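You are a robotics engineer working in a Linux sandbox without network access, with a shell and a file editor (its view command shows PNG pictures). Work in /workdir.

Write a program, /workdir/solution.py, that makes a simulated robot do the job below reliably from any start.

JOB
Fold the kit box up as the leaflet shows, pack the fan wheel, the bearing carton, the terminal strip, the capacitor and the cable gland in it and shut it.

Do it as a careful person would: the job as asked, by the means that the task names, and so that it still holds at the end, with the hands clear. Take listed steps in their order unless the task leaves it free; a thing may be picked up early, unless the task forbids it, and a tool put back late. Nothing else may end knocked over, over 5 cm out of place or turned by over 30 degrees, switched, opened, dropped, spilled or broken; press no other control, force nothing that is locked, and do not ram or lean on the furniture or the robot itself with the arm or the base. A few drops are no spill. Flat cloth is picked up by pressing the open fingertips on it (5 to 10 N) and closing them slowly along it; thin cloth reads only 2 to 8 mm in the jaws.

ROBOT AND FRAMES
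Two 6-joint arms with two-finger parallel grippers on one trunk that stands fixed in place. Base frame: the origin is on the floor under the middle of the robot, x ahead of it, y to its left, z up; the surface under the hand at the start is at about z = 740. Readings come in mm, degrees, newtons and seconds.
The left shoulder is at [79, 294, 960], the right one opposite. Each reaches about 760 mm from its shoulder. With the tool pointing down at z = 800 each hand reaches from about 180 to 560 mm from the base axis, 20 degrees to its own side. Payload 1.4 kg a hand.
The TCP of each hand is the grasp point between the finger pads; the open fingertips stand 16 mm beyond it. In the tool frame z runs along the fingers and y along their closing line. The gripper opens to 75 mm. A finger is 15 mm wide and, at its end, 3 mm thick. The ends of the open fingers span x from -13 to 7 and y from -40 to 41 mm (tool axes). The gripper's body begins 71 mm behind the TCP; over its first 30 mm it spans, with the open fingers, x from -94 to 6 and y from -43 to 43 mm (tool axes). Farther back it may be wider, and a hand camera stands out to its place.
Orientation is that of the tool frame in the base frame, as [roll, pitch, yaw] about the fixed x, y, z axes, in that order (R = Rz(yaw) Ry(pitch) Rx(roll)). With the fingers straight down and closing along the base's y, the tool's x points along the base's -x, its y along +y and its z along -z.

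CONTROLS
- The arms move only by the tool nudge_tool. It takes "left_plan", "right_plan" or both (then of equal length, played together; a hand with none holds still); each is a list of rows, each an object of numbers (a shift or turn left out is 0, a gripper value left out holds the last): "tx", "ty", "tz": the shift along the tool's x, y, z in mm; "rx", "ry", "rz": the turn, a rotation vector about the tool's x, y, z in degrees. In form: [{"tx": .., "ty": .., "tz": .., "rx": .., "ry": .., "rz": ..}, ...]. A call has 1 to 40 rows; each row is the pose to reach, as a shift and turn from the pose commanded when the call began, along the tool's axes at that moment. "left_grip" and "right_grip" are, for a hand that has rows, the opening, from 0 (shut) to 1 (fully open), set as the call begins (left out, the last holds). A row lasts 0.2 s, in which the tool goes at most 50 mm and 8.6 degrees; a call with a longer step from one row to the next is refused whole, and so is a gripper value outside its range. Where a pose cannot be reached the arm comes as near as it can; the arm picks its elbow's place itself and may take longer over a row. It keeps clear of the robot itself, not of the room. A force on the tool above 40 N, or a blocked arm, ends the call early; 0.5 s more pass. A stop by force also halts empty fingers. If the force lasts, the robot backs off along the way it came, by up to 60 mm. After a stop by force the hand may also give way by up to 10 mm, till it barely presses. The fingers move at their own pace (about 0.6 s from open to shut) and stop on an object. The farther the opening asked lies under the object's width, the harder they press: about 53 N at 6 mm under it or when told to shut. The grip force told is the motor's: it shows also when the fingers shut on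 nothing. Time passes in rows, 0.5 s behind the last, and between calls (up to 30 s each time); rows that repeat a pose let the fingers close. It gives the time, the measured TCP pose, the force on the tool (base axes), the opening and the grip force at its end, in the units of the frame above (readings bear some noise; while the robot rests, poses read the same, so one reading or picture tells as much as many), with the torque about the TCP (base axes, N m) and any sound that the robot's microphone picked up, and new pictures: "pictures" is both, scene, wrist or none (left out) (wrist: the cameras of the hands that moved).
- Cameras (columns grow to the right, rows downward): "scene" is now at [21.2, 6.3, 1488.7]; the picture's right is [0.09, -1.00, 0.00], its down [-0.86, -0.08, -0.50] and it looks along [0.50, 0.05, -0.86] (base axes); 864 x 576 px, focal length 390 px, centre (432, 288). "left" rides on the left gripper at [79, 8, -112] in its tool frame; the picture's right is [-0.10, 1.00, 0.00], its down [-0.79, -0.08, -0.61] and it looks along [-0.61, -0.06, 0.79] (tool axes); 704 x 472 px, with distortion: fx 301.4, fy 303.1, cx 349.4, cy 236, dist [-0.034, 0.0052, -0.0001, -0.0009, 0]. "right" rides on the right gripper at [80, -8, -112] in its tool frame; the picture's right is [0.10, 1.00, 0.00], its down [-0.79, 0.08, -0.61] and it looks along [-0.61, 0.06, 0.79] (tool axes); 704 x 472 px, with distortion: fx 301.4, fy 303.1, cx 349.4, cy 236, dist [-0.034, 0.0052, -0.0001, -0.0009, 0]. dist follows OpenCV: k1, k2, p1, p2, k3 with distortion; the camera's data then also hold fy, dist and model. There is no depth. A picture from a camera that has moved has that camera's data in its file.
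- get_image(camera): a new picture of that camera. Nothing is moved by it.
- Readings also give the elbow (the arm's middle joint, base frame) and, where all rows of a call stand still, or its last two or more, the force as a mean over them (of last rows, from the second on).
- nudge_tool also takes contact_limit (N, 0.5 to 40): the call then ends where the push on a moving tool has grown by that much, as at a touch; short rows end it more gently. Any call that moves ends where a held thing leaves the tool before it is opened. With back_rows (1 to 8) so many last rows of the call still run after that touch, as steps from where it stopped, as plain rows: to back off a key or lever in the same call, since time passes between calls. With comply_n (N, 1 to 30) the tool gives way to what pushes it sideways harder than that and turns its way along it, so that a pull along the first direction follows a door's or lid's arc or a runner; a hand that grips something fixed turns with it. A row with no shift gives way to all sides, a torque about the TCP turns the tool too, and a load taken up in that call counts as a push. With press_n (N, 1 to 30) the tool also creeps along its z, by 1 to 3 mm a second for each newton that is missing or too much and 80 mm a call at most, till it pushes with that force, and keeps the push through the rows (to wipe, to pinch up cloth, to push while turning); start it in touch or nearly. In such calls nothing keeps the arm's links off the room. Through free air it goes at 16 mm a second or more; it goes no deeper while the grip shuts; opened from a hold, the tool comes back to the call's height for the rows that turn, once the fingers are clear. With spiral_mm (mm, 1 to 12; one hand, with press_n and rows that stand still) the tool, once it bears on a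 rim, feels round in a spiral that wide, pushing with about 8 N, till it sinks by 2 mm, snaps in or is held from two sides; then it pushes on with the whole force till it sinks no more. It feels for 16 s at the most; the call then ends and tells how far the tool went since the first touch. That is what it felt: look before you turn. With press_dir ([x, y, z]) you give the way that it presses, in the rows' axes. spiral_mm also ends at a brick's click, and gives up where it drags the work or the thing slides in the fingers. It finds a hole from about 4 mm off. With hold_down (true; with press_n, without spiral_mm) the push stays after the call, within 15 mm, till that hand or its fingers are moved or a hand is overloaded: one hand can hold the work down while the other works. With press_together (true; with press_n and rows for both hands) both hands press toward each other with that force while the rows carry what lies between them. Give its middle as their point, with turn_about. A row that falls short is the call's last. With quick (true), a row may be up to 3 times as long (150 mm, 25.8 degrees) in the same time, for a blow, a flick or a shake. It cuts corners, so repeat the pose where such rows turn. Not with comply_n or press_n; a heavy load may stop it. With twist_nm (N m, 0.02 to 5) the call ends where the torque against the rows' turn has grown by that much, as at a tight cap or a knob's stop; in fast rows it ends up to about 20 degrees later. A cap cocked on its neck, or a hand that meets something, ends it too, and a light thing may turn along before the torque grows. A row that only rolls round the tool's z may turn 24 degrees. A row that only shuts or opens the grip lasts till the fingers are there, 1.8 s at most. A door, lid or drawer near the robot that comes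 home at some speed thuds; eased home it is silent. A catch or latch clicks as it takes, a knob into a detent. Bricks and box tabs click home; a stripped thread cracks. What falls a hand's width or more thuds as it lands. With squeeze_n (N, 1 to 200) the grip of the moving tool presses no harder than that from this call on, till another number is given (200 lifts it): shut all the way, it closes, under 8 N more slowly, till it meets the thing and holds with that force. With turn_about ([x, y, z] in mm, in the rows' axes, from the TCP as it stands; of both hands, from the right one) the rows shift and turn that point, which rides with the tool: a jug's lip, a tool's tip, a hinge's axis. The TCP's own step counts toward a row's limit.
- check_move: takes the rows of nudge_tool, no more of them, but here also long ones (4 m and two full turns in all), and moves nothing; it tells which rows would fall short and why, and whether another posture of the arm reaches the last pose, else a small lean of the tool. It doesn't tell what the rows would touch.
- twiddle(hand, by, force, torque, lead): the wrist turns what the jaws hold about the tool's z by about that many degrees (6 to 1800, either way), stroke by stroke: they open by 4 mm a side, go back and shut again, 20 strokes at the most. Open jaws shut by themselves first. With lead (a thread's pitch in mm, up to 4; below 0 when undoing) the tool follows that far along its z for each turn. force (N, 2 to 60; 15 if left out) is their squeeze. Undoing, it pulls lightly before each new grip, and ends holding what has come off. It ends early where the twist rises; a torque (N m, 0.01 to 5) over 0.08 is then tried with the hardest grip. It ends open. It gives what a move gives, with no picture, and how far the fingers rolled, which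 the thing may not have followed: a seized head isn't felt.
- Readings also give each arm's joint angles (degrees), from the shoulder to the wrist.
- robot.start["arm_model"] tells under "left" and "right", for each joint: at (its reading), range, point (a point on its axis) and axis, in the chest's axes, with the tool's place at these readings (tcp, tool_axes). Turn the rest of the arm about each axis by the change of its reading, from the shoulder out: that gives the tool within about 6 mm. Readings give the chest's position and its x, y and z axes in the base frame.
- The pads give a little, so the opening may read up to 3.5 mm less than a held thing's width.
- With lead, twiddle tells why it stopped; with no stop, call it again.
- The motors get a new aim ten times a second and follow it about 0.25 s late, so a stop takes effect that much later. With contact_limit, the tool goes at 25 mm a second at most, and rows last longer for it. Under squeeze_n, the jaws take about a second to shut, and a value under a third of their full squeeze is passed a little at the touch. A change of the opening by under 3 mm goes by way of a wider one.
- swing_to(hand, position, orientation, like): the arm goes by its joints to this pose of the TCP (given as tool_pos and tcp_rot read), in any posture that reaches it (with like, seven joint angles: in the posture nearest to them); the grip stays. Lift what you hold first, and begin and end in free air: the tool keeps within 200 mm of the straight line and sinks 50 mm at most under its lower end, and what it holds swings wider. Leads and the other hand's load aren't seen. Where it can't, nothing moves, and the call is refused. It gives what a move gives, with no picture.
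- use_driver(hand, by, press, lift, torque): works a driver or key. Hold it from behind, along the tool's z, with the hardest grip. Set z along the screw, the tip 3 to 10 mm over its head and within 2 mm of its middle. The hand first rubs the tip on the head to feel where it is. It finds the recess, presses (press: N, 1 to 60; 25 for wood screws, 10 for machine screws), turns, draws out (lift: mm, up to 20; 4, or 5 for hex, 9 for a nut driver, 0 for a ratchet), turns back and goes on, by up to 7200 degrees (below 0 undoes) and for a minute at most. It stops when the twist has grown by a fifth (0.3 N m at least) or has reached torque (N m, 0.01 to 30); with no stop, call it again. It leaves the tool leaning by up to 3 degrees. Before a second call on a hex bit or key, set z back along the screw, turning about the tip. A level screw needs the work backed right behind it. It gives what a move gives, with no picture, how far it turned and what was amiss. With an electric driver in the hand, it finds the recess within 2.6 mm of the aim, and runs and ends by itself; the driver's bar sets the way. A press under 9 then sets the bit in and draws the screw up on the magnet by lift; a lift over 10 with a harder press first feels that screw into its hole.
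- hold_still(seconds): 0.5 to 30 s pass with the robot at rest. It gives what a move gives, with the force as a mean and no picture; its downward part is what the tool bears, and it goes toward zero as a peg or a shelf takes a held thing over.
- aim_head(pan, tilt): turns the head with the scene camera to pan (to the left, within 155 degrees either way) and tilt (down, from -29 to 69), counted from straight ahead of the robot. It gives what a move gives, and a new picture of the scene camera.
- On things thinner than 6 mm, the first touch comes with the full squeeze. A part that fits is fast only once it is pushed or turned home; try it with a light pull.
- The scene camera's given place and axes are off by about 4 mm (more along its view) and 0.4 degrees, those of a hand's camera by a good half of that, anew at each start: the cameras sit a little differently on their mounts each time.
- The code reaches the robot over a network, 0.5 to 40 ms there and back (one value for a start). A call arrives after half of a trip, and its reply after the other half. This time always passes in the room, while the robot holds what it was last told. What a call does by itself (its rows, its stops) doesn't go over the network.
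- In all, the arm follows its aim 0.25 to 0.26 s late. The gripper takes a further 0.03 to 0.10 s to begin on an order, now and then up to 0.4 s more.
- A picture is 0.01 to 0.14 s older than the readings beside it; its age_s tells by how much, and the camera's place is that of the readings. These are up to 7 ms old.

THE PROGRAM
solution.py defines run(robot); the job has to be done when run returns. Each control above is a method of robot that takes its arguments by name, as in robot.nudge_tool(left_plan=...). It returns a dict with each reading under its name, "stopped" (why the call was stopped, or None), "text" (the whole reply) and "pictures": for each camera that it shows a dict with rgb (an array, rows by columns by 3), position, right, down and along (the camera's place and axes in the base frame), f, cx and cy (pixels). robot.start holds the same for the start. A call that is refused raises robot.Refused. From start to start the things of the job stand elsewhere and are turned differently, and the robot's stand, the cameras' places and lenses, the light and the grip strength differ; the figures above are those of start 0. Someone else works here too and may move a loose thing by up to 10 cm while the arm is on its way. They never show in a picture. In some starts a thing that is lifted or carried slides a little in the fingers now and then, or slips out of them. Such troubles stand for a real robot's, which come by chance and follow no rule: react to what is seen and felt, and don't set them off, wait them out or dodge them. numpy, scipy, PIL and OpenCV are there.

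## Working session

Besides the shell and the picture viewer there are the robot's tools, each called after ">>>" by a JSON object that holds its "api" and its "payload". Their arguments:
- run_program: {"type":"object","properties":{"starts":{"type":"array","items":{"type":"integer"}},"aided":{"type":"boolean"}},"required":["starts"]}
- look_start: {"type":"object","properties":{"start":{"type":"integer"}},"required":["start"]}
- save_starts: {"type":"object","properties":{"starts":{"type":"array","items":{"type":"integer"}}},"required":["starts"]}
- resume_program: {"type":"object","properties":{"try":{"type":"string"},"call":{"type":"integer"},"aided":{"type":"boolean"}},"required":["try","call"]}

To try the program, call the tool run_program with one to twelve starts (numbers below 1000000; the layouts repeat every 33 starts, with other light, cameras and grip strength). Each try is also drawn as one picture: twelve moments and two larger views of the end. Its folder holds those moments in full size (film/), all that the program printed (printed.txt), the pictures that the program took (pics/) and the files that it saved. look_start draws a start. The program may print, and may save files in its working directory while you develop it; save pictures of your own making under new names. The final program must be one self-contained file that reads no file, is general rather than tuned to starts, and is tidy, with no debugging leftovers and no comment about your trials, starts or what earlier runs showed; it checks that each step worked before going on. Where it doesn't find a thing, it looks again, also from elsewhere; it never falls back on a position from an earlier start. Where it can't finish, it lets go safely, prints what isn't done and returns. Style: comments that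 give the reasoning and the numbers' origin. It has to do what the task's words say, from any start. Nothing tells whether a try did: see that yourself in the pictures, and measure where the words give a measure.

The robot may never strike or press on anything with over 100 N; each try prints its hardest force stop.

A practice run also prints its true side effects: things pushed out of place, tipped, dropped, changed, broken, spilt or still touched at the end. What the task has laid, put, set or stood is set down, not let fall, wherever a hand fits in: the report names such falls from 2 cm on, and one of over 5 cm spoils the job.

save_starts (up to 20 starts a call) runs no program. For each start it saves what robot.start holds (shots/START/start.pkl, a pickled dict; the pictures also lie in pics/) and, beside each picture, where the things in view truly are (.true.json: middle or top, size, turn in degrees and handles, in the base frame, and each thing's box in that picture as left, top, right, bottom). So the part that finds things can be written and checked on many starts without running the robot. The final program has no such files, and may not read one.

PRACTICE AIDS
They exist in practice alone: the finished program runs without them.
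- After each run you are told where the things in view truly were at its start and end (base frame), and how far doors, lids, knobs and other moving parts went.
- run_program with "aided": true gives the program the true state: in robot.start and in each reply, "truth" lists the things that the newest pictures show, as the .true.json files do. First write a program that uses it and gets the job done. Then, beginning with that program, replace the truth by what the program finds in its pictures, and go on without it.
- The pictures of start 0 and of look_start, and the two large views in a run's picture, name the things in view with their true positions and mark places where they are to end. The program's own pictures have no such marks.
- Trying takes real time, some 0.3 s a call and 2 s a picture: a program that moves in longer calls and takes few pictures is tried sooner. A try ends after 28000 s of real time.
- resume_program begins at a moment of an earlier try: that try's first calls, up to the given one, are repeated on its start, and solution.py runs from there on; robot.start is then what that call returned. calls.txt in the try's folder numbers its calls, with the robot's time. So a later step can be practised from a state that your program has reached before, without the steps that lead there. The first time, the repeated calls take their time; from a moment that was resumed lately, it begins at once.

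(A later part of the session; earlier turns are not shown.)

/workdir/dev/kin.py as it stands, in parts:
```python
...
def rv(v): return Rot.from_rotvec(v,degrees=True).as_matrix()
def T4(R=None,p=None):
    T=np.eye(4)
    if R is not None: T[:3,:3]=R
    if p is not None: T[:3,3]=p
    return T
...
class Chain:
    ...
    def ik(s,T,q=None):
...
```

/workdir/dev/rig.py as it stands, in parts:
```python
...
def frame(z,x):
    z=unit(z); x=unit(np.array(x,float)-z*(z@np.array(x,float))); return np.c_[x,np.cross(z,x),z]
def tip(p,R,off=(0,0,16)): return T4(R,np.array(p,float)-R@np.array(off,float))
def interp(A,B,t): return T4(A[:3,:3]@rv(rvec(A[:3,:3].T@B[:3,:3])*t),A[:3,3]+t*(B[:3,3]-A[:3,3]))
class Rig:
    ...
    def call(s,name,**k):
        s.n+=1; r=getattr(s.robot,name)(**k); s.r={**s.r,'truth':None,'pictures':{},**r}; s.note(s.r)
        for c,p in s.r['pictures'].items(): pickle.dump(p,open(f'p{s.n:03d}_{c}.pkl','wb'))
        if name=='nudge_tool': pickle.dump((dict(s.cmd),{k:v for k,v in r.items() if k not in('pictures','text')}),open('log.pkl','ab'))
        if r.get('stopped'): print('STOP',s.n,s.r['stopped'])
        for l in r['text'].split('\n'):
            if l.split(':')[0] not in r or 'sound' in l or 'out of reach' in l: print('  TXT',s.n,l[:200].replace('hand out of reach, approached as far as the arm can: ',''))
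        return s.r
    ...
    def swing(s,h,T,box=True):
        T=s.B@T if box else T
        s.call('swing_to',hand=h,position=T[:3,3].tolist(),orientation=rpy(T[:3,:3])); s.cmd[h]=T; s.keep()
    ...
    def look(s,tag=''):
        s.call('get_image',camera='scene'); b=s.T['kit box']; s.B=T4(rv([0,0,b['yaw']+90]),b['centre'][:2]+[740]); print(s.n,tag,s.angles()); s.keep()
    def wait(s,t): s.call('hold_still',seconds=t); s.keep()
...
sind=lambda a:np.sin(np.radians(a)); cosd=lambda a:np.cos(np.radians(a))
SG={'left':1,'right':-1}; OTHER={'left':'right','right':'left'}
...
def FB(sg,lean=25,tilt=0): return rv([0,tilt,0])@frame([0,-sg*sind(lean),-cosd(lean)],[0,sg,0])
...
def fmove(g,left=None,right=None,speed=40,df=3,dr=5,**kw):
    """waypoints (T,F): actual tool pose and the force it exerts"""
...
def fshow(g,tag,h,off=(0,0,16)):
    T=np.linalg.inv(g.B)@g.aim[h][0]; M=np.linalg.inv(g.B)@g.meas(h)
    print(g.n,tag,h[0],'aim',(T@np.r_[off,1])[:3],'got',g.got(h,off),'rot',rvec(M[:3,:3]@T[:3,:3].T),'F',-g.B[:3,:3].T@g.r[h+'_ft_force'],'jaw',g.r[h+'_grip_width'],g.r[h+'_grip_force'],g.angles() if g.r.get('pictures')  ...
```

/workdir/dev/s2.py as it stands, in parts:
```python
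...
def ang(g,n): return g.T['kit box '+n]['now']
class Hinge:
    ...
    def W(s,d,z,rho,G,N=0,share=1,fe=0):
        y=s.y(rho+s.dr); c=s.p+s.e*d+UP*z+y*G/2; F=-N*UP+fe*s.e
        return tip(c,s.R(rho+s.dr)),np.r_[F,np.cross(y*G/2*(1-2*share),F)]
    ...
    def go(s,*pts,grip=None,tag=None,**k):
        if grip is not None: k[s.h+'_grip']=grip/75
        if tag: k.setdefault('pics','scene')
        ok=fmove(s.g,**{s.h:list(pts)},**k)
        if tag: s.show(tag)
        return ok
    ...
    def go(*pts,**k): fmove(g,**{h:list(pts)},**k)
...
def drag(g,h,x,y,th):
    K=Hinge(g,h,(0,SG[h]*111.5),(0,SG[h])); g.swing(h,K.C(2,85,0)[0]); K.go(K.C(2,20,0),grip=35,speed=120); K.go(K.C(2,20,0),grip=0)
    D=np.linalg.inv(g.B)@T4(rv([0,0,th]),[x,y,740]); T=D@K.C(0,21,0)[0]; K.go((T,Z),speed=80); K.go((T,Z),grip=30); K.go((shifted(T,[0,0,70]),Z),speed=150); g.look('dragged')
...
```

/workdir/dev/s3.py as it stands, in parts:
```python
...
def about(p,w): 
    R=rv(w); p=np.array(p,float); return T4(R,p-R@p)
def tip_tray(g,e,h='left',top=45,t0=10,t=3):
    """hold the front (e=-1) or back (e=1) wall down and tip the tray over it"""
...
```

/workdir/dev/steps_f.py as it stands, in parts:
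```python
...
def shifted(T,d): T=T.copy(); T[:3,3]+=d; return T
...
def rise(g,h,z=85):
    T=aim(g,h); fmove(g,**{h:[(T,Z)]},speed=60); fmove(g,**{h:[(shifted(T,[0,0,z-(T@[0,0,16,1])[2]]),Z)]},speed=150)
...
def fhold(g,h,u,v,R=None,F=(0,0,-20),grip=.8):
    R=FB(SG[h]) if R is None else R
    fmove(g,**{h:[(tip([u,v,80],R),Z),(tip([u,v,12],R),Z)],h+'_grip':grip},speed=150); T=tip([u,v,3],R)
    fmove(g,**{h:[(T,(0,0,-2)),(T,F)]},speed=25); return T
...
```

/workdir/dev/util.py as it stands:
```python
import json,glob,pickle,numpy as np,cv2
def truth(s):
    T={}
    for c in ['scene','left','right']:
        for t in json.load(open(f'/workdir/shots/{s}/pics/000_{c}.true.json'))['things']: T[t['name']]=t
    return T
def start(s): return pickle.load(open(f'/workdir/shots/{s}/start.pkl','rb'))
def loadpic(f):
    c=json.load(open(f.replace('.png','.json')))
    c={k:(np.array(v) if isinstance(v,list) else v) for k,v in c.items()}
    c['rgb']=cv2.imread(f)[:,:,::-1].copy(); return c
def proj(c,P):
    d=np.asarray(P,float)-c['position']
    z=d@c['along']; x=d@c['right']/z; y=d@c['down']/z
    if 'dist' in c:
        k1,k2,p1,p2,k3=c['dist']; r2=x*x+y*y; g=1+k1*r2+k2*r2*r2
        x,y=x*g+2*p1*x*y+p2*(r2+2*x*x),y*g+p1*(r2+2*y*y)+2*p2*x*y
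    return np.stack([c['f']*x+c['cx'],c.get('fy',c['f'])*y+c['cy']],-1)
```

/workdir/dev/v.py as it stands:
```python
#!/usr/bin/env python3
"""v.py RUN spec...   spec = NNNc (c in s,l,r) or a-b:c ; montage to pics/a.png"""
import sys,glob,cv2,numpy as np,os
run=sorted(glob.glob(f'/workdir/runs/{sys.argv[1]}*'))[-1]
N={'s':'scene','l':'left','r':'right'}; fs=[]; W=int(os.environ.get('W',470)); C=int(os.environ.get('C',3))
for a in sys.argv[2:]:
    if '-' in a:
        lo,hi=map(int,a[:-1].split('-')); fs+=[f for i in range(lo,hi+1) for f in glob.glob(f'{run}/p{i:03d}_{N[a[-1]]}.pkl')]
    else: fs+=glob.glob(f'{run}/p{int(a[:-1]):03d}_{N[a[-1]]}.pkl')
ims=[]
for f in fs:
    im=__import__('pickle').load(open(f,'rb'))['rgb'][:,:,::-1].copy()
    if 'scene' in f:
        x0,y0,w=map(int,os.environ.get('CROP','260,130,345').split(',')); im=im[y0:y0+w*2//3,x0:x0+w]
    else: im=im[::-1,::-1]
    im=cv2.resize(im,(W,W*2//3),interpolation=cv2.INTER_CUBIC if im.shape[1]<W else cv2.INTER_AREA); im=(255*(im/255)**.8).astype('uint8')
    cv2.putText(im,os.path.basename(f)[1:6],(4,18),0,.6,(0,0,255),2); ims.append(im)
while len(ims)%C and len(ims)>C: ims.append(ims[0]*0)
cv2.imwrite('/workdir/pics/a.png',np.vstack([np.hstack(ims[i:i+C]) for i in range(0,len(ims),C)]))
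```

>>> {"api": "resume_program", "payload": {"try": "054_start2", "call": 118, "aided": true}}

```text
start 2: the program ran to its end; ended at 268 s after 18 calls; force stops 0; side effects: none; picture: runs/057_start2/film.png
truly, at the start (base frame, mm): kit box middle [417.0, -13.0, 741.0], turned -98.0 degrees; fan wheel middle [566.0, -423.0, 749.0], turned -169.0 degrees; kit box inside top [418.0, -13.0, 743.0], turned -98.0 degrees; bearing carton middle [265.0, 294.0, 748.0], turned 178.0 degrees; terminal strip middle [558.0, 206.0, 751.0], turned -131.0 degrees; capacitor middle [339.0, 214.0, 749.0], turned 88.0 degrees; cable gland middle [454.0, -399.0, 751.0], turned 80.0 degrees; kit box right front ear middle [307.0, -133.0, 741.0], turned to -0.0 degrees (shut 90.0, open 0.0); kit box left front ear middle [344.0, 132.0, 741.0], turned to -0.0 degrees (shut 90.0, open 0.0); kit box right side middle [398.0, -146.0, 741.0], turned to 0.0 degrees (shut 90.0, open 0.0); kit box front wall middle [328.0, -1.0, 741.0], turned to -0.0 degrees (shut 90.0, open 0.0); kit box wall top middle [303.0, 3.0, 741.0], turned to -0.0 degrees (shut 90.0, open 0.0); kit box inner wall middle [277.0, 6.0, 741.0], turned to -0.0 degrees (shut 90.0, open 0.0); kit box left side middle [435.0, 120.0, 741.0], turned to 0.0 degrees (shut 90.0, open 0.0); kit box right back ear middle [486.0, -158.0, 741.0], turned to 0.0 degrees (shut 90.0, open 0.0); kit box left back ear middle [523.0, 108.0, 741.0], turned to 0.0 degrees (shut 90.0, open 0.0)
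truly, at the end (base frame, mm): kit box middle [405.0, 5.0, 741.0], turned -90.0 degrees; kit box inside top [406.0, 5.0, 743.0], turned -90.0 degrees; bearing carton middle [265.0, 294.0, 748.0], turned 178.0 degrees; terminal strip middle [558.0, 206.0, 751.0], turned -131.0 degrees; capacitor middle [339.0, 214.0, 749.0], turned 88.0 degrees; kit box wall top middle [341.0, 5.0, 787.0], turned to 74.7 degrees (shut 90.0, open 0.0); kit box inner wall middle [345.0, 5.0, 766.0], turned to 104.1 degrees (shut 90.0, open 0.0); kit box front wall middle [338.0, 5.0, 764.0], turned to 89.6 degrees (shut 90.0, open 0.0); kit box right front ear middle [342.0, -79.0, 765.0], turned to 89.6 degrees (shut 90.0, open 0.0); kit box right side middle [405.0, -107.0, 764.0], turned to 88.5 degrees (shut 90.0, open 0.0); kit box left side middle [404.0, 117.0, 764.0], turned to 88.4 degrees (shut 90.0, open 0.0); kit box left front ear middle [341.0, 89.0, 765.0], turned to 89.6 degrees (shut 90.0, open 0.0); kit box right back ear middle [469.0, -81.0, 765.0], turned to 89.5 degrees (shut 90.0, open 0.0); kit box left back ear middle [466.0, 92.0, 765.0], turned to 92.5 degrees (shut 90.0, open 0.0); kit box back wall middle [494.0, 6.0, 742.0], turned to 0.1 degrees (shut 90.0, open 0.0); kit box left lid wing middle [580.0, 130.0, 742.0], turned to 0.0 degrees (shut 90.0, open 0.0)
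truly, parts that move: kit box right front ear turns from 90 (shut) to 0 (open) degrees: -0 at the start, -0 to 91.7 on the way, 89.6 at the end; kit box left front ear turns from 90 (shut) to 0 (open) degrees: -0 at the start, -0 to 92 on the way, 89.6 at the end; kit box right side turns from 90 (shut) to 0 (open) degrees: 0 at the start, 0 to 90.1 on the way, 88.5 at the end; kit box front wall turns from 90 (shut) to 0 (open) degrees: -0 at the start, -0 to 90.7 on the way, 89.6 at the end; kit box wall top turns from 90 (shut) to 0 (open) degrees: -0 at the start, -0 to 97.9 on the way, 74.7 at the end; kit box inner wall turns from 90 (shut) to 0 (open) degrees: -0 at the start, -0 to 109 on the way, 104.1 at the end; kit box left side turns from 90 (shut) to 0 (open) degrees: 0 at the start, 0 to 90.1 on the way, 88.4 at the end; kit box right back ear turns from 90 (shut) to 0 (open) degrees: 0 at the start, 0 to 89.6 on the way, 89.5 at the end
119 resumed box(406,5,1) fw=22 lbe=92 lfe=87 ls=87 rbe=90 rfe=86 rs=88
125 60 rho -4 G 0.2 S 41 out [18.  85.5] F [-3.9 -2. ] box(406,6,1) fw=72 iw=6.9 lfe=88 rfe=88 wt=8.0
126 25 rho -3 G 47.9 S 0 in [-20.1  84.6] out [27.8 82.1] F [-5.2  0.9] box(407,5,1) fw=91 iw=12 lfe=92 rfe=92 wt=14
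127 128 rho 1 G 48.5 S 0 in [-29.8  30.6] out [18.7 31.4] F [ 1.3 -8.7] box(407,5,1) fw=88 iw=31 lfe=90 rfe=90 wt=98
128 low rho 2 G 48.7 S 3 in [-19.6  14.6] out [29.1 15.9] F [ 5.9 -8.4] box(407,5,1) fw=89 iw=60 lfe=90 rfe=90 wt=98
129 shut rho 0 G 8.7 S 53 in [-8.2 15.6] out [ 0.5 15.7] F [ 0.9 -5. ] box(405,5,0) fw=90 iw=109 lfe=90 rfe=90 wt=71
130 w rho 0 G 8.7 S 53 in [-8.9 15.6] out [-0.2 15.7] F [ 0.2 -5. ] 
131 open rho -0 G 34.6 S 0 in [-22.6  14.8] out [12.  14.7] F [-1.5 -1.2] box(405,5,0) fw=90 iw=106 lfe=90 rfe=90 wt=73
  TXT 133 left row 3 (row 3: the arm would meet the other arm; short by 29.0 mm and 0.0 degrees)
136 front box(405,5,0) fw=90 iw=104 lfe=90 rfe=90 wt=75
```

```bash
cd /workdir; python3 - <<'E'
import pickle
f=open('runs/057_start2/log.pkl','rb'); base=None
while True:
    try: c,r=pickle.load(f)
    except EOFError: break
    if base is None: base=set(r); print(sorted(base))
    for k in set(r)-base: print(r['clock'],k,r[k])
E
tail -20 runs/057_start2/calls.txt | cut -c1-150; CROP=330,200,240 W=600 C=2 python3 dev/v.py 057 129r 136s
```

```text
['chest axes', 'chest position', 'clock', 'head pan, tilt', "left joints allow a turn about the tool's z of", 'left_elbow', 'left_ft_force', 'left_grip_force', 'left_grip_width', 'left_joint angles', 'left_tcp_rot', 'left_tool_pos', 'left_wrist_torque', 'right_elbow', 'right_ft_force', 'right_grip_force', 'right_grip_width', 'right_joint angles', 'right_tcp_rot', 'right_tool_pos', 'right_wrist_torque', 'stopped', 'truth']
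249.4 right joints allow a turn about the tool's z of [30.0, 0.0]
253.3 right joints allow a turn about the tool's z of [170.0, -70.0]
254.8 right joints allow a turn about the tool's z of [170.0, -70.0]
257.7 right joints allow a turn about the tool's z of [170.0, -70.0]
258.9 right joints allow a turn about the tool's z of [170.0, -70.0]
260.5 right joints allow a turn about the tool's z of [170.0, -70.0]
262.8 right joints allow a turn about the tool's z of [170.0, -70.0]
266.1 left hand out of reach, approached as far as the arm can row 3 (row 3: the arm would meet the other arm; short by 29.0 mm and 0.0 degrees)
268.2 right joints allow a turn about the tool's z of [170.0, -70.0]
117 242.2 s nudge_tool
118 242.2 s get_image
119 242.2 s get_image
120 243.2 s swing_to
121 244.4 s swing_to
122 245.7 s nudge_tool
123 248.3 s nudge_tool
124 249.4 s nudge_tool
125 253.3 s nudge_tool
126 254.8 s nudge_tool
127 257.7 s nudge_tool
128 258.9 s nudge_tool
129 260.5 s nudge_tool
130 262.1 s hold_still
131 262.8 s nudge_tool
132 265.0 s nudge_tool
133 266.1 s nudge_tool
134 267.1 s swing_to
135 268.2 s nudge_tool
136 268.2 s get_image
```

View /workdir/pics/a.png

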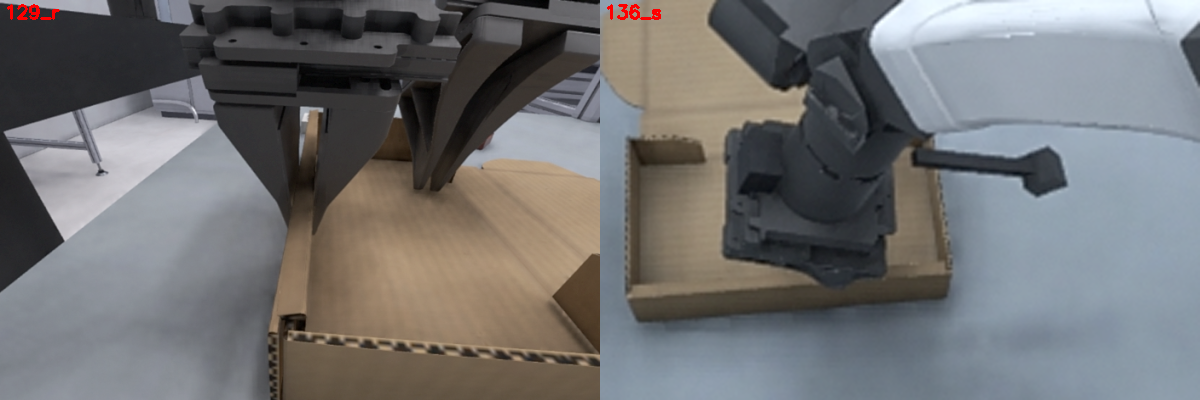

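```bash
cd /workdir; cat > dev/lidk.py <<'E'
from rig import *
V=np.array([0,1.,0])
def lidf(b,l):
    return np.array([66.5+45.2*cosd(b),0,1.5+45.2*sind(b)]),np.array([cosd(l),0,sind(l)]),np.array([-sind(l),0,cosd(l)])
def wing(sg,b,l,th,gam,s=88,r0=20,back=0):
    L,h,n=lidf(b,l); r=cosd(th)*sg*V+sind(th)*n; d=cosd(gam)*h+sind(gam)*r
    return tip(L+sg*107*V+s*h+r0*r+back*d,frame(-d,cosd(gam)*r-sind(gam)*h))
def flap(sg,b,l,th,gam,v=70,r0=14,back=0,fl=1):
    L,h,n=lidf(b,l); r=cosd(th)*h+sind(th)*n; d=cosd(gam)*sg*V+sind(gam)*r
    return tip(L+122.9*h+sg*v*V+r0*r+back*d,frame(-d,fl*(sind(gam)*sg*V-cosd(gam)*r)))
def margin(h,Ts,B):
    C=CH[h]; q=C.q0; out=[]
    for T in Ts:
        q,e=C.ik(B@T,q); m=np.minimum(q-C.rng[:,0],C.rng[:,1]-q); m[2]=min(m[2],165-q[2])
        out.append((-e if e>1 else m.min(),m.argmin(),q))
    return out
if __name__=='__main__':
    print(CH['right'].rng.T)
    for xc,yc,yaw in ((340,0,0),(380,0,0),(340,-60,0),(380,-60,0),(360,0,20)):
      B=T4(rv([0,0,yaw]),[xc,yc,740])
      for l in (80,95,110):
        o=[]
        for gam in (35,45,55,65):
            ths=[90,75,60,45,30,15,0]; a=margin('right',[wing(-1,90,l,t,gam) for t in ths],B); ths2=list(range(90,171,5)); c=margin('right',[wing(-1,90,l,t,gam) for t in ths2],B)
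            lo=next((ths[i-1] if i else None for i,x in enumerate(a) if x[0]<4),0); hi=next(((ths2[i-1] if i else None,int(x[1])) for i,x in enumerate(c) if x[0]<4),170)
            o.append((gam,lo,hi))
        print(xc,yc,yaw,l,*o)
E
python3 dev/lidk.py
cat > solution.py <<'E'
import sys; sys.path.insert(0,'/workdir/dev')
from s3 import *
def run(robot):
    g=Rig(robot,('057',136)); g.mute=('side','ear'); g.look('resumed')
    K=Hinge(g,'right',(-66.5,-25),(-1,0),10)
    K.go(K.C(-4,60,0),grip=0); K.go(K.C(-4,49,0,0,-3),K.C(-4,48,0,0,-12),speed=20,tag='12'); K.go(K.C(-4,48,0,0,-25),speed=20,tag='25'); K.go(K.C(-4,50,0),K.C(-4,90,0)); g.look()
    g.swing('right',tip([0,-200,100],FB(-1))); drag(g,'left',350,0,0); tip_tray(g,1,top=62,t0=35)
E
```

```text
[[-148.  -88.    2.  -88.    2. -118.]
 [ 173.  118.  175.   88.  178.  118.]]
340 0 0 80 (35, 0, (150, 3)) (45, 0, (145, 3)) (55, 0, (140, 3)) (65, 0, (140, 3))
340 0 0 95 (35, 0, (155, 5)) (45, 0, (145, 5)) (55, 0, (140, 5)) (65, 90, (130, 5))
340 0 0 110 (35, 0, (145, 5)) (45, 75, (135, 5)) (55, 90, (125, 5)) (65, None, (None, 3))
380 0 0 80 (35, 0, (145, 3)) (45, 0, (140, 3)) (55, 0, (140, 3)) (65, 0, (140, 3))
380 0 0 95 (35, 0, (155, 5)) (45, 0, (150, 5)) (55, 0, (145, 5)) (65, 0, (135, 5))
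380 0 0 110 (35, 0, (150, 5)) (45, 0, (140, 5)) (55, 75, (135, 5)) (65, None, (None, 3))
340 -60 0 80 (35, 0, (160, 3)) (45, 0, (155, 3)) (55, 0, (150, 3)) (65, 0, (145, 3))
340 -60 0 95 (35, 0, (160, 5)) (45, 0, (155, 5)) (55, 0, (145, 5)) (65, None, (None, 2))
340 -60 0 110 (35, 0, (150, 5)) (45, None, (None, 2)) (55, None, (None, 2)) (65, None, (None, 2))
380 -60 0 80 (35, 0, (155, 3)) (45, 0, (150, 3)) (55, 0, (150, 3)) (65, 0, (145, 3))
380 -60 0 95 (35, 0, (165, 5)) (45, 0, (155, 5)) (55, 0, (150, 5)) (65, 90, (140, 5))
380 -60 0 110 (35, 0, (155, 5)) (45, 90, (150, 5)) (55, None, (None, 2)) (65, None, (None, 2))
360 0 20 80 (35, 15, (150, 3)) (45, 15, (155, 3)) (55, 15, (155, 3)) (65, 15, (155, 3))
360 0 20 95 (35, 0, 170) (45, 0, 170) (55, 0, (165, 3)) (65, 15, (155, 5))
360 0 20 110 (35, 0, 170) (45, 0, (165, 5)) (55, 0, (155, 5)) (65, None, (None, 3))
```

>>> {"api": "resume_program", "payload": {"try": "057_start2", "call": 136, "aided": true}}

```text
start 2: the program ran to its end; ended at 310 s after 29 calls; force stops 0; side effects: none; picture: runs/058_start2/film.png
truly, at the start (base frame, mm): kit box middle [417.0, -13.0, 741.0], turned -98.0 degrees; fan wheel middle [566.0, -423.0, 749.0], turned -169.0 degrees; kit box inside top [418.0, -13.0, 743.0], turned -98.0 degrees; bearing carton middle [265.0, 294.0, 748.0], turned 178.0 degrees; terminal strip middle [558.0, 206.0, 751.0], turned -131.0 degrees; capacitor middle [339.0, 214.0, 749.0], turned 88.0 degrees; cable gland middle [454.0, -399.0, 751.0], turned 80.0 degrees; kit box right front ear middle [307.0, -133.0, 741.0], turned to -0.0 degrees (shut 90.0, open 0.0); kit box left front ear middle [344.0, 132.0, 741.0], turned to -0.0 degrees (shut 90.0, open 0.0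); kit box right side middle [398.0, -146.0, 741.0], turned to 0.0 degrees (shut 90.0, open 0.0); kit box front wall middle [328.0, -1.0, 741.0], turned to -0.0 degrees (shut 90.0, open 0.0); kit box wall top middle [303.0, 3.0, 741.0], turned to -0.0 degrees (shut 90.0, open 0.0); kit box inner wall middle [277.0, 6.0, 741.0], turned to -0.0 degrees (shut 90.0, open 0.0); kit box left side middle [435.0, 120.0, 741.0], turned to 0.0 degrees (shut 90.0, open 0.0); kit box right back ear middle [486.0, -158.0, 741.0], turned to 0.0 degrees (shut 90.0, open 0.0); kit box left back ear middle [523.0, 108.0, 741.0], turned to 0.0 degrees (shut 90.0, open 0.0)
truly, at the end (base frame, mm): kit box middle [356.0, 5.0, 741.0], turned -90.0 degrees; kit box inside top [358.0, 5.0, 743.0], turned -90.0 degrees; bearing carton middle [265.0, 294.0, 748.0], turned 178.0 degrees; terminal strip middle [558.0, 206.0, 751.0], turned -131.0 degrees; capacitor middle [339.0, 214.0, 749.0], turned 88.0 degrees; kit box right back ear middle [420.0, -81.0, 764.0], turned to 89.5 degrees (shut 90.0, open 0.0); kit box back wall middle [445.0, 6.0, 741.0], turned to 0.0 degrees (shut 90.0, open 0.0); kit box left front ear middle [292.0, 88.0, 765.0], turned to 89.6 degrees (shut 90.0, open 0.0); kit box right side middle [357.0, -107.0, 764.0], turned to 88.7 degrees (shut 90.0, open 0.0); kit box lid middle [529.0, 6.0, 742.0], turned to 0.0 degrees (shut 90.0, open 0.0); kit box left back ear middle [418.0, 92.0, 764.0], turned to 92.5 degrees (shut 90.0, open 0.0); kit box wall top middle [293.0, 5.0, 787.0], turned to 80.5 degrees (shut 90.0, open 0.0); kit box inner wall middle [296.0, 5.0, 766.0], turned to 98.4 degrees (shut 90.0, open 0.0); kit box left side middle [355.0, 117.0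, 764.0], turned to 88.7 degrees (shut 90.0, open 0.0); kit box right front ear middle [293.0, -79.0, 765.0], turned to 89.6 degrees (shut 90.0, open 0.0); kit box right lid wing middle [533.0, -117.0, 742.0], turned to 0.1 degrees (shut 90.0, open 0.0)
truly, parts that move: kit box right front ear turns from 90 (shut) to 0 (open) degrees: -0 at the start, -0 to 91.7 on the way, 89.6 at the end; kit box left front ear turns from 90 (shut) to 0 (open) degrees: -0 at the start, -0 to 92 on the way, 89.6 at the end; kit box right side turns from 90 (shut) to 0 (open) degrees: 0 at the start, 0 to 90.1 on the way, 88.7 at the end; kit box front wall turns from 90 (shut) to 0 (open) degrees: -0 at the start, -0 to 90.7 on the way, 89.4 at the end; kit box wall top turns from 90 (shut) to 0 (open) degrees: -0 at the start, -0 to 97.9 on the way, 80.5 at the end; kit box inner wall turns from 90 (shut) to 0 (open) degrees: -0 at the start, -0 to 109 on the way, 98.4 at the end; kit box left side turns from 90 (shut) to 0 (open) degrees: 0 at the start, 0 to 90.1 on the way, 88.7 at the end; kit box right back ear turns from 90 (shut) to 0 (open) degrees: 0 at the start, 0 to 89.6 on the way, 89.5 at the end
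137 resumed box(405,5,0) fw=90 iw=104 wt=75
139 12 rho 0 G 0.0 S 44 out [-2.9 48.3] F [ -0.1 -13.4] box(405,5,0) fw=90 iw=98 wt=80
140 25 rho 1 G 0.0 S 44 out [ 0.1 45.6] F [  0.5 -26.4] box(405,5,0) fw=90 iw=98 wt=80
142  box(405,5,0) fw=89 iw=98 wt=80
150 dragged box(356,5,0) fw=89 iw=98 wt=80
  TXT 155 left row 1 (row 1: the arm would meet the robot's body; short by 21.0 mm and 0.0 degrees)
  TXT 157 left row 15 (row 15: joint 4 at its end (1 is at the shoulder); short by 10.0 mm and 3.0 degrees)
157 tipped rho -1 G 0.0 S 44 out [ -0.3 138.9] F [-0.7 -0.2] box(356,5,0) fw=89 iw=98 wt=80
  TXT 162 left row 11 (row 11: the arm would meet the robot's body; short by 5.0 mm and 3.0 degrees)
165 down box(356,5,0) fw=89 iw=98 wt=80
```

```bash
cd /workdir; sed -i "s/or 'sound' in l or/or 'sound' in l or 'click' in l or/" dev/rig.py; cat > dev/s4.py <<'E'
from s3 import *
from lidk import wing,flap,lidf
def tip_back(g,h='left',top=55,t=3,goal=(380,0,0)):
    sg=SG[h]; o=OTHER[h]; K=Hinge(g,h,(0,sg*111.5),(0,sg)); R=FB(-sg,30); e=1
    P=lambda z,t=15: about([0,0,20],[0,-t,0])@K.C(2,z,0)[0]
    g.swing(h,P(85)); g.swing(o,tip([84,-sg*60,90],R)); fhold(g,o,84,-sg*60,R,F=(0,0,-22),grip=0)
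    K.go((P(20),Z),grip=35,speed=120); K.go((P(20),Z),grip=0,squeeze_n=22)
    A=lambda a,f: (about([66.5,0,1.5],[0,a,0])@P(20,15+a*.62),f*np.array([sind(a+12),0,cosd(a+12)]))
    K.go(A(5,2),A(15,4),*[A(a,5) for a in np.linspace(25,top,4)],speed=80,tag='tipped'); g.wait(t)
    K.go(*[A(a,2) for a in np.linspace(top,top*.6,3)],speed=80); rise(g,o,100)
    K.go(*[A(a,0) for a in np.linspace(top*.5,0,4)],speed=80)
    T=np.linalg.inv(g.B)@T4(rv([0,0,goal[2]]),[*goal[:2],740])@P(20,0); K.go((T,Z),speed=80)
    K.go((T,Z),grip=30,squeeze_n=200); K.go((shifted(T,[0,0,70]),Z),speed=150); g.look('down')
def hold_tray(g,o):
    sg=SG[o]; R=FB(sg,30); g.swing(o,tip([0,sg*62,90],R)); fhold(g,o,0,sg*62,R,F=(0,0,-20),grip=.6)
def go(g,h,Ts,tag=None,grip=None,**k):
    if grip is not None: k[h+'_grip']=grip/75
    if tag: k.setdefault('pics','scene')
    fmove(g,**{h:[T if isinstance(T,tuple) else (T,Z) for T in Ts]},**k)
    if tag: fshow(g,tag,h)
def lidnow(g): b=ang(g,'back wall'); return b,b+ang(g,'lid')
def twist(g,h,top=150,t=5,pre=None):
    sg=SG[h]; b,l=lidnow(g); hold_tray(g,OTHER[h]); W=lambda *a,**k: wing(sg,*a,**k); gam=np.interp(l,[55,90],[90,55])
    W0=lambda back: W(b,l,0,gam,s=82,back=back); L,hh,n=lidf(b,l); th0=np.interp(l,[30,70],[28,10])
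    tilt=about(L+sg*127*np.array([0,1,0])+82*hh,sg*th0*hh)
    g.swing(h,tilt@W0(60)); go(g,h,[tilt@W0(60)],grip=45); go(g,h,[tilt@W0(0)],speed=80); go(g,h,[tilt@W0(0)],grip=0,squeeze_n=25,tag='grip',pics='both')
    pts=[W(min(x,90) if x>l+10 else b+(x-l),x,th0,np.interp(x,[l,92],[gam,45]),s=82) for x in np.linspace(l,92,6)[1:]]
    go(g,h,pts,speed=80,dr=7,tag='up')
    go(g,h,[W(90,92,a,45,s=82) for a in np.linspace(th0,top,12)[1:]],speed=80,dr=7,tag='twist',pics='both'); g.wait(t)
    go(g,h,[W(90,92,a,45,s=82) for a in np.linspace(top,88,5)[1:]]+[W(70,75,88,45,s=82)],speed=80,dr=7,tag='back')
    go(g,h,[W(70,75,88,45,s=82)],grip=30,squeeze_n=200); go(g,h,[W(70,75,88,45,s=82,back=60)],speed=120); rise(g,OTHER[h]); g.look('wing')
E
cat > solution.py <<'E'
import sys; sys.path.insert(0,'/workdir/dev')
from s4 import *
def run(robot):
    g=Rig(robot,('058',142)); g.mute=('side','ear','front','inner','top'); g.look('resumed')
    g.swing('right',tip([0,-200,100],FB(-1))); tip_back(g); assert ang(g,'back wall')>15
    g.swing('right',tip([60,-220,100],FB(-1,40))); twist(g,'right')
E
```

```text
(no output)
```

>>> {"api": "resume_program", "payload": {"try": "058_start2", "call": 142, "aided": true}}

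```text
start 2: the program crashed; ended at 302 s after 18 calls; force stops 0; side effects: none; picture: runs/059_start2/film.png
truly, at the start (base frame, mm): kit box middle [417.0, -13.0, 741.0], turned -98.0 degrees; fan wheel middle [566.0, -423.0, 749.0], turned -169.0 degrees; kit box inside top [418.0, -13.0, 743.0], turned -98.0 degrees; bearing carton middle [265.0, 294.0, 748.0], turned 178.0 degrees; terminal strip middle [558.0, 206.0, 751.0], turned -131.0 degrees; capacitor middle [339.0, 214.0, 749.0], turned 88.0 degrees; cable gland middle [454.0, -399.0, 751.0], turned 80.0 degrees; kit box right front ear middle [307.0, -133.0, 741.0], turned to -0.0 degrees (shut 90.0, open 0.0); kit box left front ear middle [344.0, 132.0, 741.0], turned to -0.0 degrees (shut 90.0, open 0.0); kit box right side middle [398.0, -146.0, 741.0], turned to 0.0 degrees (shut 90.0, open 0.0); kit box front wall middle [328.0, -1.0, 741.0], turned to -0.0 degrees (shut 90.0, open 0.0); kit box wall top middle [303.0, 3.0, 741.0], turned to -0.0 degrees (shut 90.0, open 0.0); kit box inner wall middle [277.0, 6.0, 741.0], turned to -0.0 degrees (shut 90.0, open 0.0); kit box left side middle [435.0, 120.0, 741.0], turned to 0.0 degrees (shut 90.0, open 0.0); kit box right back ear middle [486.0, -158.0, 741.0], turned to 0.0 degrees (shut 90.0, open 0.0); kit box left back ear middle [523.0, 108.0, 741.0], turned to 0.0 degrees (shut 90.0, open 0.0)
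truly, at the end (base frame, mm): kit box middle [395.0, 4.0, 741.0], turned -89.0 degrees; fan wheel middle [566.0, -423.0, 749.0], turned -169.0 degrees; kit box inside top [397.0, 4.0, 743.0], turned -89.0 degrees; bearing carton middle [265.0, 294.0, 748.0], turned 178.0 degrees; terminal strip middle [558.0, 206.0, 751.0], turned -131.0 degrees; capacitor middle [339.0, 214.0, 749.0], turned 88.0 degrees; kit box left side middle [394.0, 116.0, 764.0], turned to 88.7 degrees (shut 90.0, open 0.0); kit box right back ear middle [460.0, -82.0, 764.0], turned to 89.6 degrees (shut 90.0, open 0.0); kit box left back ear middle [457.0, 91.0, 764.0], turned to 92.5 degrees (shut 90.0, open 0.0); kit box back wall middle [485.0, 5.0, 744.0], turned to 6.0 degrees (shut 90.0, open 0.0); kit box right side middle [396.0, -108.0, 764.0], turned to 88.7 degrees (shut 90.0, open 0.0); kit box right lid wing middle [572.0, -118.0, 753.0], turned to 1.4 degrees (shut 90.0, open 0.0); kit box wall top middle [332.0, 3.0, 787.0], turned to 80.5 degrees (shut 90.0, open 0.0); kit box lid middle [568.0, 6.0, 753.0], turned to -0.0 degrees (shut 90.0, open 0.0); kit box inner wall middle [336.0, 3.0, 766.0], turned to 98.4 degrees (shut 90.0, open 0.0); kit box front wall middle [329.0, 3.0, 764.0], turned to 89.4 degrees (shut 90.0, open 0.0)
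truly, parts that move: kit box right front ear turns from 90 (shut) to 0 (open) degrees: -0 at the start, -0 to 89.6 on the way, 89.6 at the end; kit box left front ear turns from 90 (shut) to 0 (open) degrees: -0 at the start, -0 to -0 on the way, -0 at the end; kit box right side turns from 90 (shut) to 0 (open) degrees: 0 at the start, 0 to 88.7 on the way, 88.7 at the end; kit box front wall turns from 90 (shut) to 0 (open) degrees: -0 at the start, -0 to 89.6 on the way, 89.4 at the end; kit box wall top turns from 90 (shut) to 0 (open) degrees: -0 at the start, -0 to 80.5 on the way, 80.5 at the end; kit box inner wall turns from 90 (shut) to 0 (open) degrees: -0 at the start, -0 to 104.1 on the way, 98.4 at the end; kit box left side turns from 90 (shut) to 0 (open) degrees: 0 at the start, 0 to 88.7 on the way, 88.7 at the end; kit box right back ear turns from 90 (shut) to 0 (open) degrees: 0 at the start, 0 to 132.3 on the way, 89.6 at the end
143 resumed box(405,5,0)
151 tipped rho 2 G 3.1 S 24 out [ 6.9 54.8] F [-0.6  6. ] box(425,16,-8) tilt21 bw=21 rlw=2.5
160 down box(395,4,1) bw=6.0
Traceback (most recent call last):
  File "solution.py", line 5, in run
    g.swing('right',tip([0,-200,100],FB(-1))); tip_back(g); assert ang(g,'back wall')>15
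                                                                   ^^^^^^^^^^^^^^^^^^^^^
AssertionError
```

```bash
cd /workdir; python3 - <<'E'
s=open('dev/s4.py').read()
i=s.index('def tip_back'); j=s.index('def hold_tray')
s=s[:i]+'''def tip_back(g,h='left',top=55,t=3,goal=(375,0,0)):
    sg=SG[h]; o=OTHER[h]; K=Hinge(g,h,(0,sg*111.5),(0,sg)); R=FB(-sg,27)
    P=lambda z,t=15: about([-10,0,20],[0,-t,0])@shifted(K.C(2,z,0)[0],[-10,0,0])
    g.swing(h,P(85)); K.go((P(20),Z),grip=35,speed=120); K.go((P(20),Z),grip=0,squeeze_n=22)
    T=np.linalg.inv(g.B)@T4(rv([0,0,goal[2]]),[*goal[:2],740])@P(21); K.go((T,Z),speed=80); g.look('moved')
    g.swing(o,tip([84,-sg*20,90],R)); fhold(g,o,84,-sg*20,R,F=(0,0,-24),grip=0); fshow(g,'holder',o)
    A=lambda a,f: (about([66.5,0,1.5],[0,a,0])@P(20,15+a*.55),f*np.array([sind(a+12),0,cosd(a+12)]))
    K.go(A(5,2),A(15,4),*[A(a,4.5) for a in np.linspace(25,top,4)],speed=80,tag='tipped'); g.wait(t)
    K.go(*[A(a,2) for a in np.linspace(top,top*.6,3)],speed=80); rise(g,o,100)
    K.go(*[A(a,0) for a in np.linspace(top*.5,0,4)],speed=80)
    K.go(A(0,0),grip=30,squeeze_n=200); K.go((P(90),Z),speed=150); g.look('down')
'''+s[j:]
open('dev/s4.py','w').write(s)
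E
```

```text
(no output)
```

>>> {"api": "resume_program", "payload": {"try": "058_start2", "call": 142, "aided": true}}

```text
start 2: the program crashed; ended at 304 s after 19 calls; force stops 0; side effects: none; picture: runs/060_start2/film.png
truly, at the start (base frame, mm): kit box middle [417.0, -13.0, 741.0], turned -98.0 degrees; fan wheel middle [566.0, -423.0, 749.0], turned -169.0 degrees; kit box inside top [418.0, -13.0, 743.0], turned -98.0 degrees; bearing carton middle [265.0, 294.0, 748.0], turned 178.0 degrees; terminal strip middle [558.0, 206.0, 751.0], turned -131.0 degrees; capacitor middle [339.0, 214.0, 749.0], turned 88.0 degrees; cable gland middle [454.0, -399.0, 751.0], turned 80.0 degrees; kit box right front ear middle [307.0, -133.0, 741.0], turned to -0.0 degrees (shut 90.0, open 0.0); kit box left front ear middle [344.0, 132.0, 741.0], turned to -0.0 degrees (shut 90.0, open 0.0); kit box right side middle [398.0, -146.0, 741.0], turned to 0.0 degrees (shut 90.0, open 0.0); kit box front wall middle [328.0, -1.0, 741.0], turned to -0.0 degrees (shut 90.0, open 0.0); kit box wall top middle [303.0, 3.0, 741.0], turned to -0.0 degrees (shut 90.0, open 0.0); kit box inner wall middle [277.0, 6.0, 741.0], turned to -0.0 degrees (shut 90.0, open 0.0); kit box left side middle [435.0, 120.0, 741.0], turned to 0.0 degrees (shut 90.0, open 0.0); kit box right back ear middle [486.0, -158.0, 741.0], turned to 0.0 degrees (shut 90.0, open 0.0); kit box left back ear middle [523.0, 108.0, 741.0], turned to 0.0 degrees (shut 90.0, open 0.0)
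truly, at the end (base frame, mm): kit box middle [384.0, 15.0, 741.0], turned -90.0 degrees; fan wheel middle [566.0, -423.0, 749.0], turned -169.0 degrees; kit box inside top [386.0, 15.0, 743.0], turned -90.0 degrees; bearing carton middle [265.0, 294.0, 748.0], turned 178.0 degrees; terminal strip middle [558.0, 206.0, 751.0], turned -131.0 degrees; capacitor middle [339.0, 214.0, 749.0], turned 88.0 degrees; kit box left side middle [384.0, 127.0, 764.0], turned to 88.7 degrees (shut 90.0, open 0.0); kit box right back ear middle [447.0, -72.0, 764.0], turned to 89.2 degrees (shut 90.0, open 0.0); kit box back wall middle [472.0, 15.0, 747.0], turned to 14.1 degrees (shut 90.0, open 0.0); kit box left back ear middle [446.0, 101.0, 764.0], turned to 92.5 degrees (shut 90.0, open 0.0); kit box lid middle [554.0, 14.0, 768.0], turned to 0.1 degrees (shut 90.0, open 0.0); kit box wall top middle [320.0, 15.0, 787.0], turned to 80.5 degrees (shut 90.0, open 0.0); kit box right side middle [383.0, -97.0, 764.0], turned to 88.7 degrees (shut 90.0, open 0.0); kit box inner wall middle [324.0, 15.0, 766.0], turned to 98.4 degrees (shut 90.0, open 0.0); kit box front wall middle [317.0, 15.0, 764.0], turned to 89.4 degrees (shut 90.0, open 0.0); kit box right lid wing middle [556.0, -110.0, 768.0], turned to 0.2 degrees (shut 90.0, open 0.0)
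truly, parts that move: kit box right front ear turns from 90 (shut) to 0 (open) degrees: -0 at the start, -0 to 89.6 on the way, 89.6 at the end; kit box left front ear turns from 90 (shut) to 0 (open) degrees: -0 at the start, -0 to -0 on the way, -0 at the end; kit box right side turns from 90 (shut) to 0 (open) degrees: 0 at the start, 0 to 88.7 on the way, 88.7 at the end; kit box front wall turns from 90 (shut) to 0 (open) degrees: -0 at the start, -0 to 89.4 on the way, 89.4 at the end; kit box wall top turns from 90 (shut) to 0 (open) degrees: -0 at the start, -0 to 80.5 on the way, 80.5 at the end; kit box inner wall turns from 90 (shut) to 0 (open) degrees: -0 at the start, -0 to 98.4 on the way, 98.4 at the end; kit box left side turns from 90 (shut) to 0 (open) degrees: 0 at the start, 0 to 88.7 on the way, 88.7 at the end; kit box right back ear turns from 90 (shut) to 0 (open) degrees: 0 at the start, 0 to 89.5 on the way, 89.2 at the end
143 resumed box(405,5,0)
149 moved box(380,8,0)
152 holder r aim [ 84. -20.   3.] got [ 78.4 -24.3   0.8] rot [-1.1  1.  -0.1] F [  0.4  -0.9 -24.4] jaw 0.2 44.6 
153 tipped rho 2 G 2.8 S 26 out [ 7.  60.7] F [-2.5  8. ] box(403,17,-5) tilt36 bw=36
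161 down box(384,15,0) bw=14
Traceback (most recent call last):
  File "solution.py", line 5, in run
    g.swing('right',tip([0,-200,100],FB(-1))); tip_back(g); assert ang(g,'back wall')>15
                                                                   ^^^^^^^^^^^^^^^^^^^^^
AssertionError
```

```bash
cd /workdir; python3 - <<'E'
s=open('dev/s4.py').read()
s=s.replace("top=55,t=3,goal=(375,0,0)","top=42,t=3,goal=(375,0,0)").replace("P=lambda z,t=15","P=lambda z,t=20").replace("P(20,15+a*.55)","P(20,20+a*.1)").replace("grip=0,squeeze_n=22)","grip=0)")
s=s.replace("grip=0,squeeze_n=25,tag='grip',pics='both')","grip=0,squeeze_n=8,tag='grip',pics='both')").replace("speed=80,dr=7,tag='twist',pics='both')","speed=80,dr=7,tag='twist',pics='both',grip=0,squeeze_n=200)")
open('dev/s4.py','w').write(s)
E
cat > solution.py <<'E'
import sys; sys.path.insert(0,'/workdir/dev')
from s4 import *
def run(robot):
    g=Rig(robot,('060',161)); g.mute=('side','ear','front','inner','top'); g.look('resumed')
    assert ang(g,'back wall')>12
    g.swing('right',tip([60,-220,100],FB(-1,40))); twist(g,'right')
E
```

```text
(no output)
```

>>> {"api": "resume_program", "payload": {"try": "060_start2", "call": 161, "aided": true}}

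```text
start 2: the program ran to its end; ended at 340 s after 18 calls; force stops 0; side effects: none; picture: runs/061_start2/film.png
truly, at the start (base frame, mm): kit box middle [417.0, -13.0, 741.0], turned -98.0 degrees; fan wheel middle [566.0, -423.0, 749.0], turned -169.0 degrees; kit box inside top [418.0, -13.0, 743.0], turned -98.0 degrees; bearing carton middle [265.0, 294.0, 748.0], turned 178.0 degrees; terminal strip middle [558.0, 206.0, 751.0], turned -131.0 degrees; capacitor middle [339.0, 214.0, 749.0], turned 88.0 degrees; cable gland middle [454.0, -399.0, 751.0], turned 80.0 degrees; kit box right front ear middle [307.0, -133.0, 741.0], turned to -0.0 degrees (shut 90.0, open 0.0); kit box left front ear middle [344.0, 132.0, 741.0], turned to -0.0 degrees (shut 90.0, open 0.0); kit box right side middle [398.0, -146.0, 741.0], turned to 0.0 degrees (shut 90.0, open 0.0); kit box front wall middle [328.0, -1.0, 741.0], turned to -0.0 degrees (shut 90.0, open 0.0); kit box wall top middle [303.0, 3.0, 741.0], turned to -0.0 degrees (shut 90.0, open 0.0); kit box inner wall middle [277.0, 6.0, 741.0], turned to -0.0 degrees (shut 90.0, open 0.0); kit box left side middle [435.0, 120.0, 741.0], turned to 0.0 degrees (shut 90.0, open 0.0); kit box right back ear middle [486.0, -158.0, 741.0], turned to 0.0 degrees (shut 90.0, open 0.0); kit box left back ear middle [523.0, 108.0, 741.0], turned to 0.0 degrees (shut 90.0, open 0.0)
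truly, at the end (base frame, mm): kit box middle [376.0, 19.0, 741.0], turned -98.0 degrees; fan wheel middle [566.0, -423.0, 749.0], turned -169.0 degrees; kit box inside top [377.0, 19.0, 743.0], turned -98.0 degrees; bearing carton middle [265.0, 294.0, 748.0], turned 178.0 degrees; terminal strip middle [558.0, 206.0, 751.0], turned -131.0 degrees; capacitor middle [339.0, 214.0, 749.0], turned 88.0 degrees; cable gland middle [454.0, -399.0, 751.0], turned 80.0 degrees; kit box left side middle [391.0, 130.0, 764.0], turned to 88.7 degrees (shut 90.0, open 0.0); kit box left back ear middle [449.0, 96.0, 764.0], turned to 92.5 degrees (shut 90.0, open 0.0); kit box wall top middle [313.0, 28.0, 787.0], turned to 80.6 degrees (shut 90.0, open 0.0); kit box inner wall middle [316.0, 27.0, 766.0], turned to 98.4 degrees (shut 90.0, open 0.0); kit box front wall middle [309.0, 28.0, 764.0], turned to 89.4 degrees (shut 90.0, open 0.0); kit box back wall middle [461.0, 7.0, 752.0], turned to 28.6 degrees (shut 90.0, open 0.0); kit box right lid wing middle [510.0, -110.0, 813.0], turned to 81.1 degrees (shut 90.0, open 0.0); kit box right back ear middle [427.0, -75.0, 764.0], turned to 89.1 degrees (shut 90.0, open 0.0); kit box left lid wing middle [550.0, 120.0, 799.0], turned to 0.0 degrees (shut 90.0, open 0.0)
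truly, parts that move: kit box right front ear turns from 90 (shut) to 0 (open) degrees: -0 at the start, -0 to 89.6 on the way, 89.6 at the end; kit box left front ear turns from 90 (shut) to 0 (open) degrees: -0 at the start, -0 to -0 on the way, -0 at the end; kit box right side turns from 90 (shut) to 0 (open) degrees: 0 at the start, 0 to 88.7 on the way, 88.7 at the end; kit box front wall turns from 90 (shut) to 0 (open) degrees: -0 at the start, -0 to 89.4 on the way, 89.4 at the end; kit box wall top turns from 90 (shut) to 0 (open) degrees: -0 at the start, -0 to 80.6 on the way, 80.6 at the end; kit box inner wall turns from 90 (shut) to 0 (open) degrees: -0 at the start, -0 to 98.4 on the way, 98.4 at the end; kit box left side turns from 90 (shut) to 0 (open) degrees: 0 at the start, 0 to 88.7 on the way, 88.7 at the end; kit box right back ear turns from 90 (shut) to 0 (open) degrees: 0 at the start, 0 to 89.5 on the way, 89.1 at the end
162 resumed box(384,15,0) bw=14
170 grip r aim [ 189.8 -127.    32.6] got [ 189.  -128.5   31.3] rot [-0.  -0.2  0. ] F [ 0.9  1.  -0.1] jaw 6.7 8.0 box(384,15,0) bw=13 l=-2.0 rlw=15
171 up r aim [  54.3 -124.7  128.3] got [  58.  -129.3  123.4] rot [-0.2  0.4 -1.6] F [-3.   2.3  1.1] jaw 4.2 8.9 box(376,18,-6) bw=75 rlw=26
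172 twist r aim [ 53.6 -89.7 128.3] got [ 38.9 -97.  118.3] rot [-3.   6.   3.2] F [-0.2  1.1  2.8] jaw 2.3 57.6 box(372,19,-9) l=17 lf=-6.0 rlw=139
174 back r aim [  83.9 -107.7  128.4] got [  71.5 -114.9  118.8] rot [-0.8  3.  -1.6] F [3.1 3.2 0.9] jaw 2.2 57.6 box(375,19,-8) bw=57 l=12 rlw=86
179 wing box(376,19,-8) bw=29 rlw=81
```

```bash
cd /workdir; python3 - <<'E'
s=open('dev/s4.py').read()
i=s.index('def twist')
s=s[:i].replace("F=(0,0,-20),grip=.6","F=(0,0,-25),grip=.8")+'''def twist(g,h,top=155,t=7):
    sg=SG[h]; b,l=lidnow(g); hold_tray(g,OTHER[h]); W=lambda *a,**k: wing(sg,*a,s=82,**k); first=l<65; gam=90 if first else 45
    L,hh,n=lidf(b,l); th0=28 if first else 12
    tilt=about(L+sg*127*np.array([0,1,0])+82*hh,sg*th0*hh); W0=lambda back: tilt@W(b,l,0,gam,back=back)
    g.swing(h,W0(60)); go(g,h,[W0(60)],grip=45); go(g,h,[W0(0)],speed=80); go(g,h,[W0(0)],grip=0,squeeze_n=8 if first else 200,tag='grip')
    F=lambda x,fn,fh: fn*lidf(0,x)[2]+fh*lidf(0,x)[1]
    if first:
        go(g,h,[(W(min(x,90),x,th0,np.interp(x,[l,92],[gam,45])),F(x,2,1.5)) for x in np.linspace(l,92,6)[1:]],speed=80,dr=7,tag='up')
        go(g,h,[(W(90,95,th0,45),F(95,3,3))],grip=0,squeeze_n=200,tag='90'); g.wait(4)
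        go(g,h,[(W(75,108,th0,45),F(108,2,-2)),(W(58,120,th0,45),F(120,1,-4))],tag='lid'); g.wait(4)
        go(g,h,[(W(70,105,th0,45),F(108,1,0))])
    go(g,h,[(W(80,93,a,45),F(93,1,1)) for a in np.linspace(th0,top,12)],speed=80,dr=7,tag='twist'); g.wait(t)
    go(g,h,[W(70,90,a,45) for a in np.linspace(top,88,5)[1:]]+[W(52,84,88,45)],speed=80,dr=7,tag='back')
    go(g,h,[W(52,84,88,45)],grip=30); go(g,h,[W(52,84,88,45,back=60)],speed=120); g.look('wing')
    g.swing(h,tip([-20,sg*230,120],FB(sg))); rise(g,OTHER[h],100); g.look('wing')
def flapfold(g,h='right',top=103,t=5,gam=62,v=45):
    sg=SG[h]; b,l=lidnow(g); hold_tray(g,OTHER[h]); P=lambda b,l,th,back=0: flap(sg,b,l,th,gam,v=v,back=back)
    g.swing(h,P(b,l,8,45)); go(g,h,[P(b,l,8,45)],grip=45); go(g,h,[P(b,l,8)],speed=80); go(g,h,[P(b,l,8)],grip=0,tag='grip')
    go(g,h,[P(b+x*(42-b),l+x*(64-l),8+x*(top-8)) for x in np.linspace(0,1,8)[1:]],speed=80,dr=7,tag='flap',pics='both'); g.wait(t)
    go(g,h,[P(47,74,80),P(b,l,58)],speed=80,dr=7); go(g,h,[P(b,l,58)],grip=30); go(g,h,[P(b,l,58,50)],speed=120)
    g.swing(h,tip([-20,sg*230,120],FB(sg))); rise(g,OTHER[h],100); g.look('flap')
'''
open('dev/s4.py','w').write(s)
E
cd dev; python3 - <<'E'
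from lidk import *
B=T4(None,[375,0,740])
f=lambda Ts:[(int(m),int(j)) for m,j,q in margin('right',Ts,B)]
print(f([wing(-1,*a,s=82) for a in ((90,92,28,45),(75,108,28,45),(58,120,28,45),(52,84,12,45),(80,93,155,45))]),f([wing(-1,52,84,12,45,s=82,back=60)]))
for gam in (45,62,75):
  for v in (30,55):
    print(gam,v,f([flap(-1,52,84,8,gam,v,back=45)]+[flap(-1,52+x*(42-52),84+x*(64-84),8+x*95,gam,v) for x in np.linspace(0,1,5)]))
E
```

```text
[(40, 2), (21, 2), (10, 2), (46, 4), (3, 5)] [(34, 3)]
45 30 [(33, 3), (42, 3), (55, 4), (47, 2), (34, 2), (14, 3)]
45 55 [(30, 3), (40, 3), (52, 5), (44, 2), (31, 2), (13, 3)]
62 30 [(15, 3), (24, 3), (55, 3), (54, 5), (39, 2), (20, 3)]
62 55 [(16, 3), (25, 3), (55, 5), (51, 2), (35, 2), (17, 3)]
75 30 [(-37, 3), (7, 3), (43, 3), (58, 5), (47, 2), (27, 3)]
75 55 [(-3, 3), (12, 3), (45, 3), (56, 5), (42, 2), (24, 3)]
```

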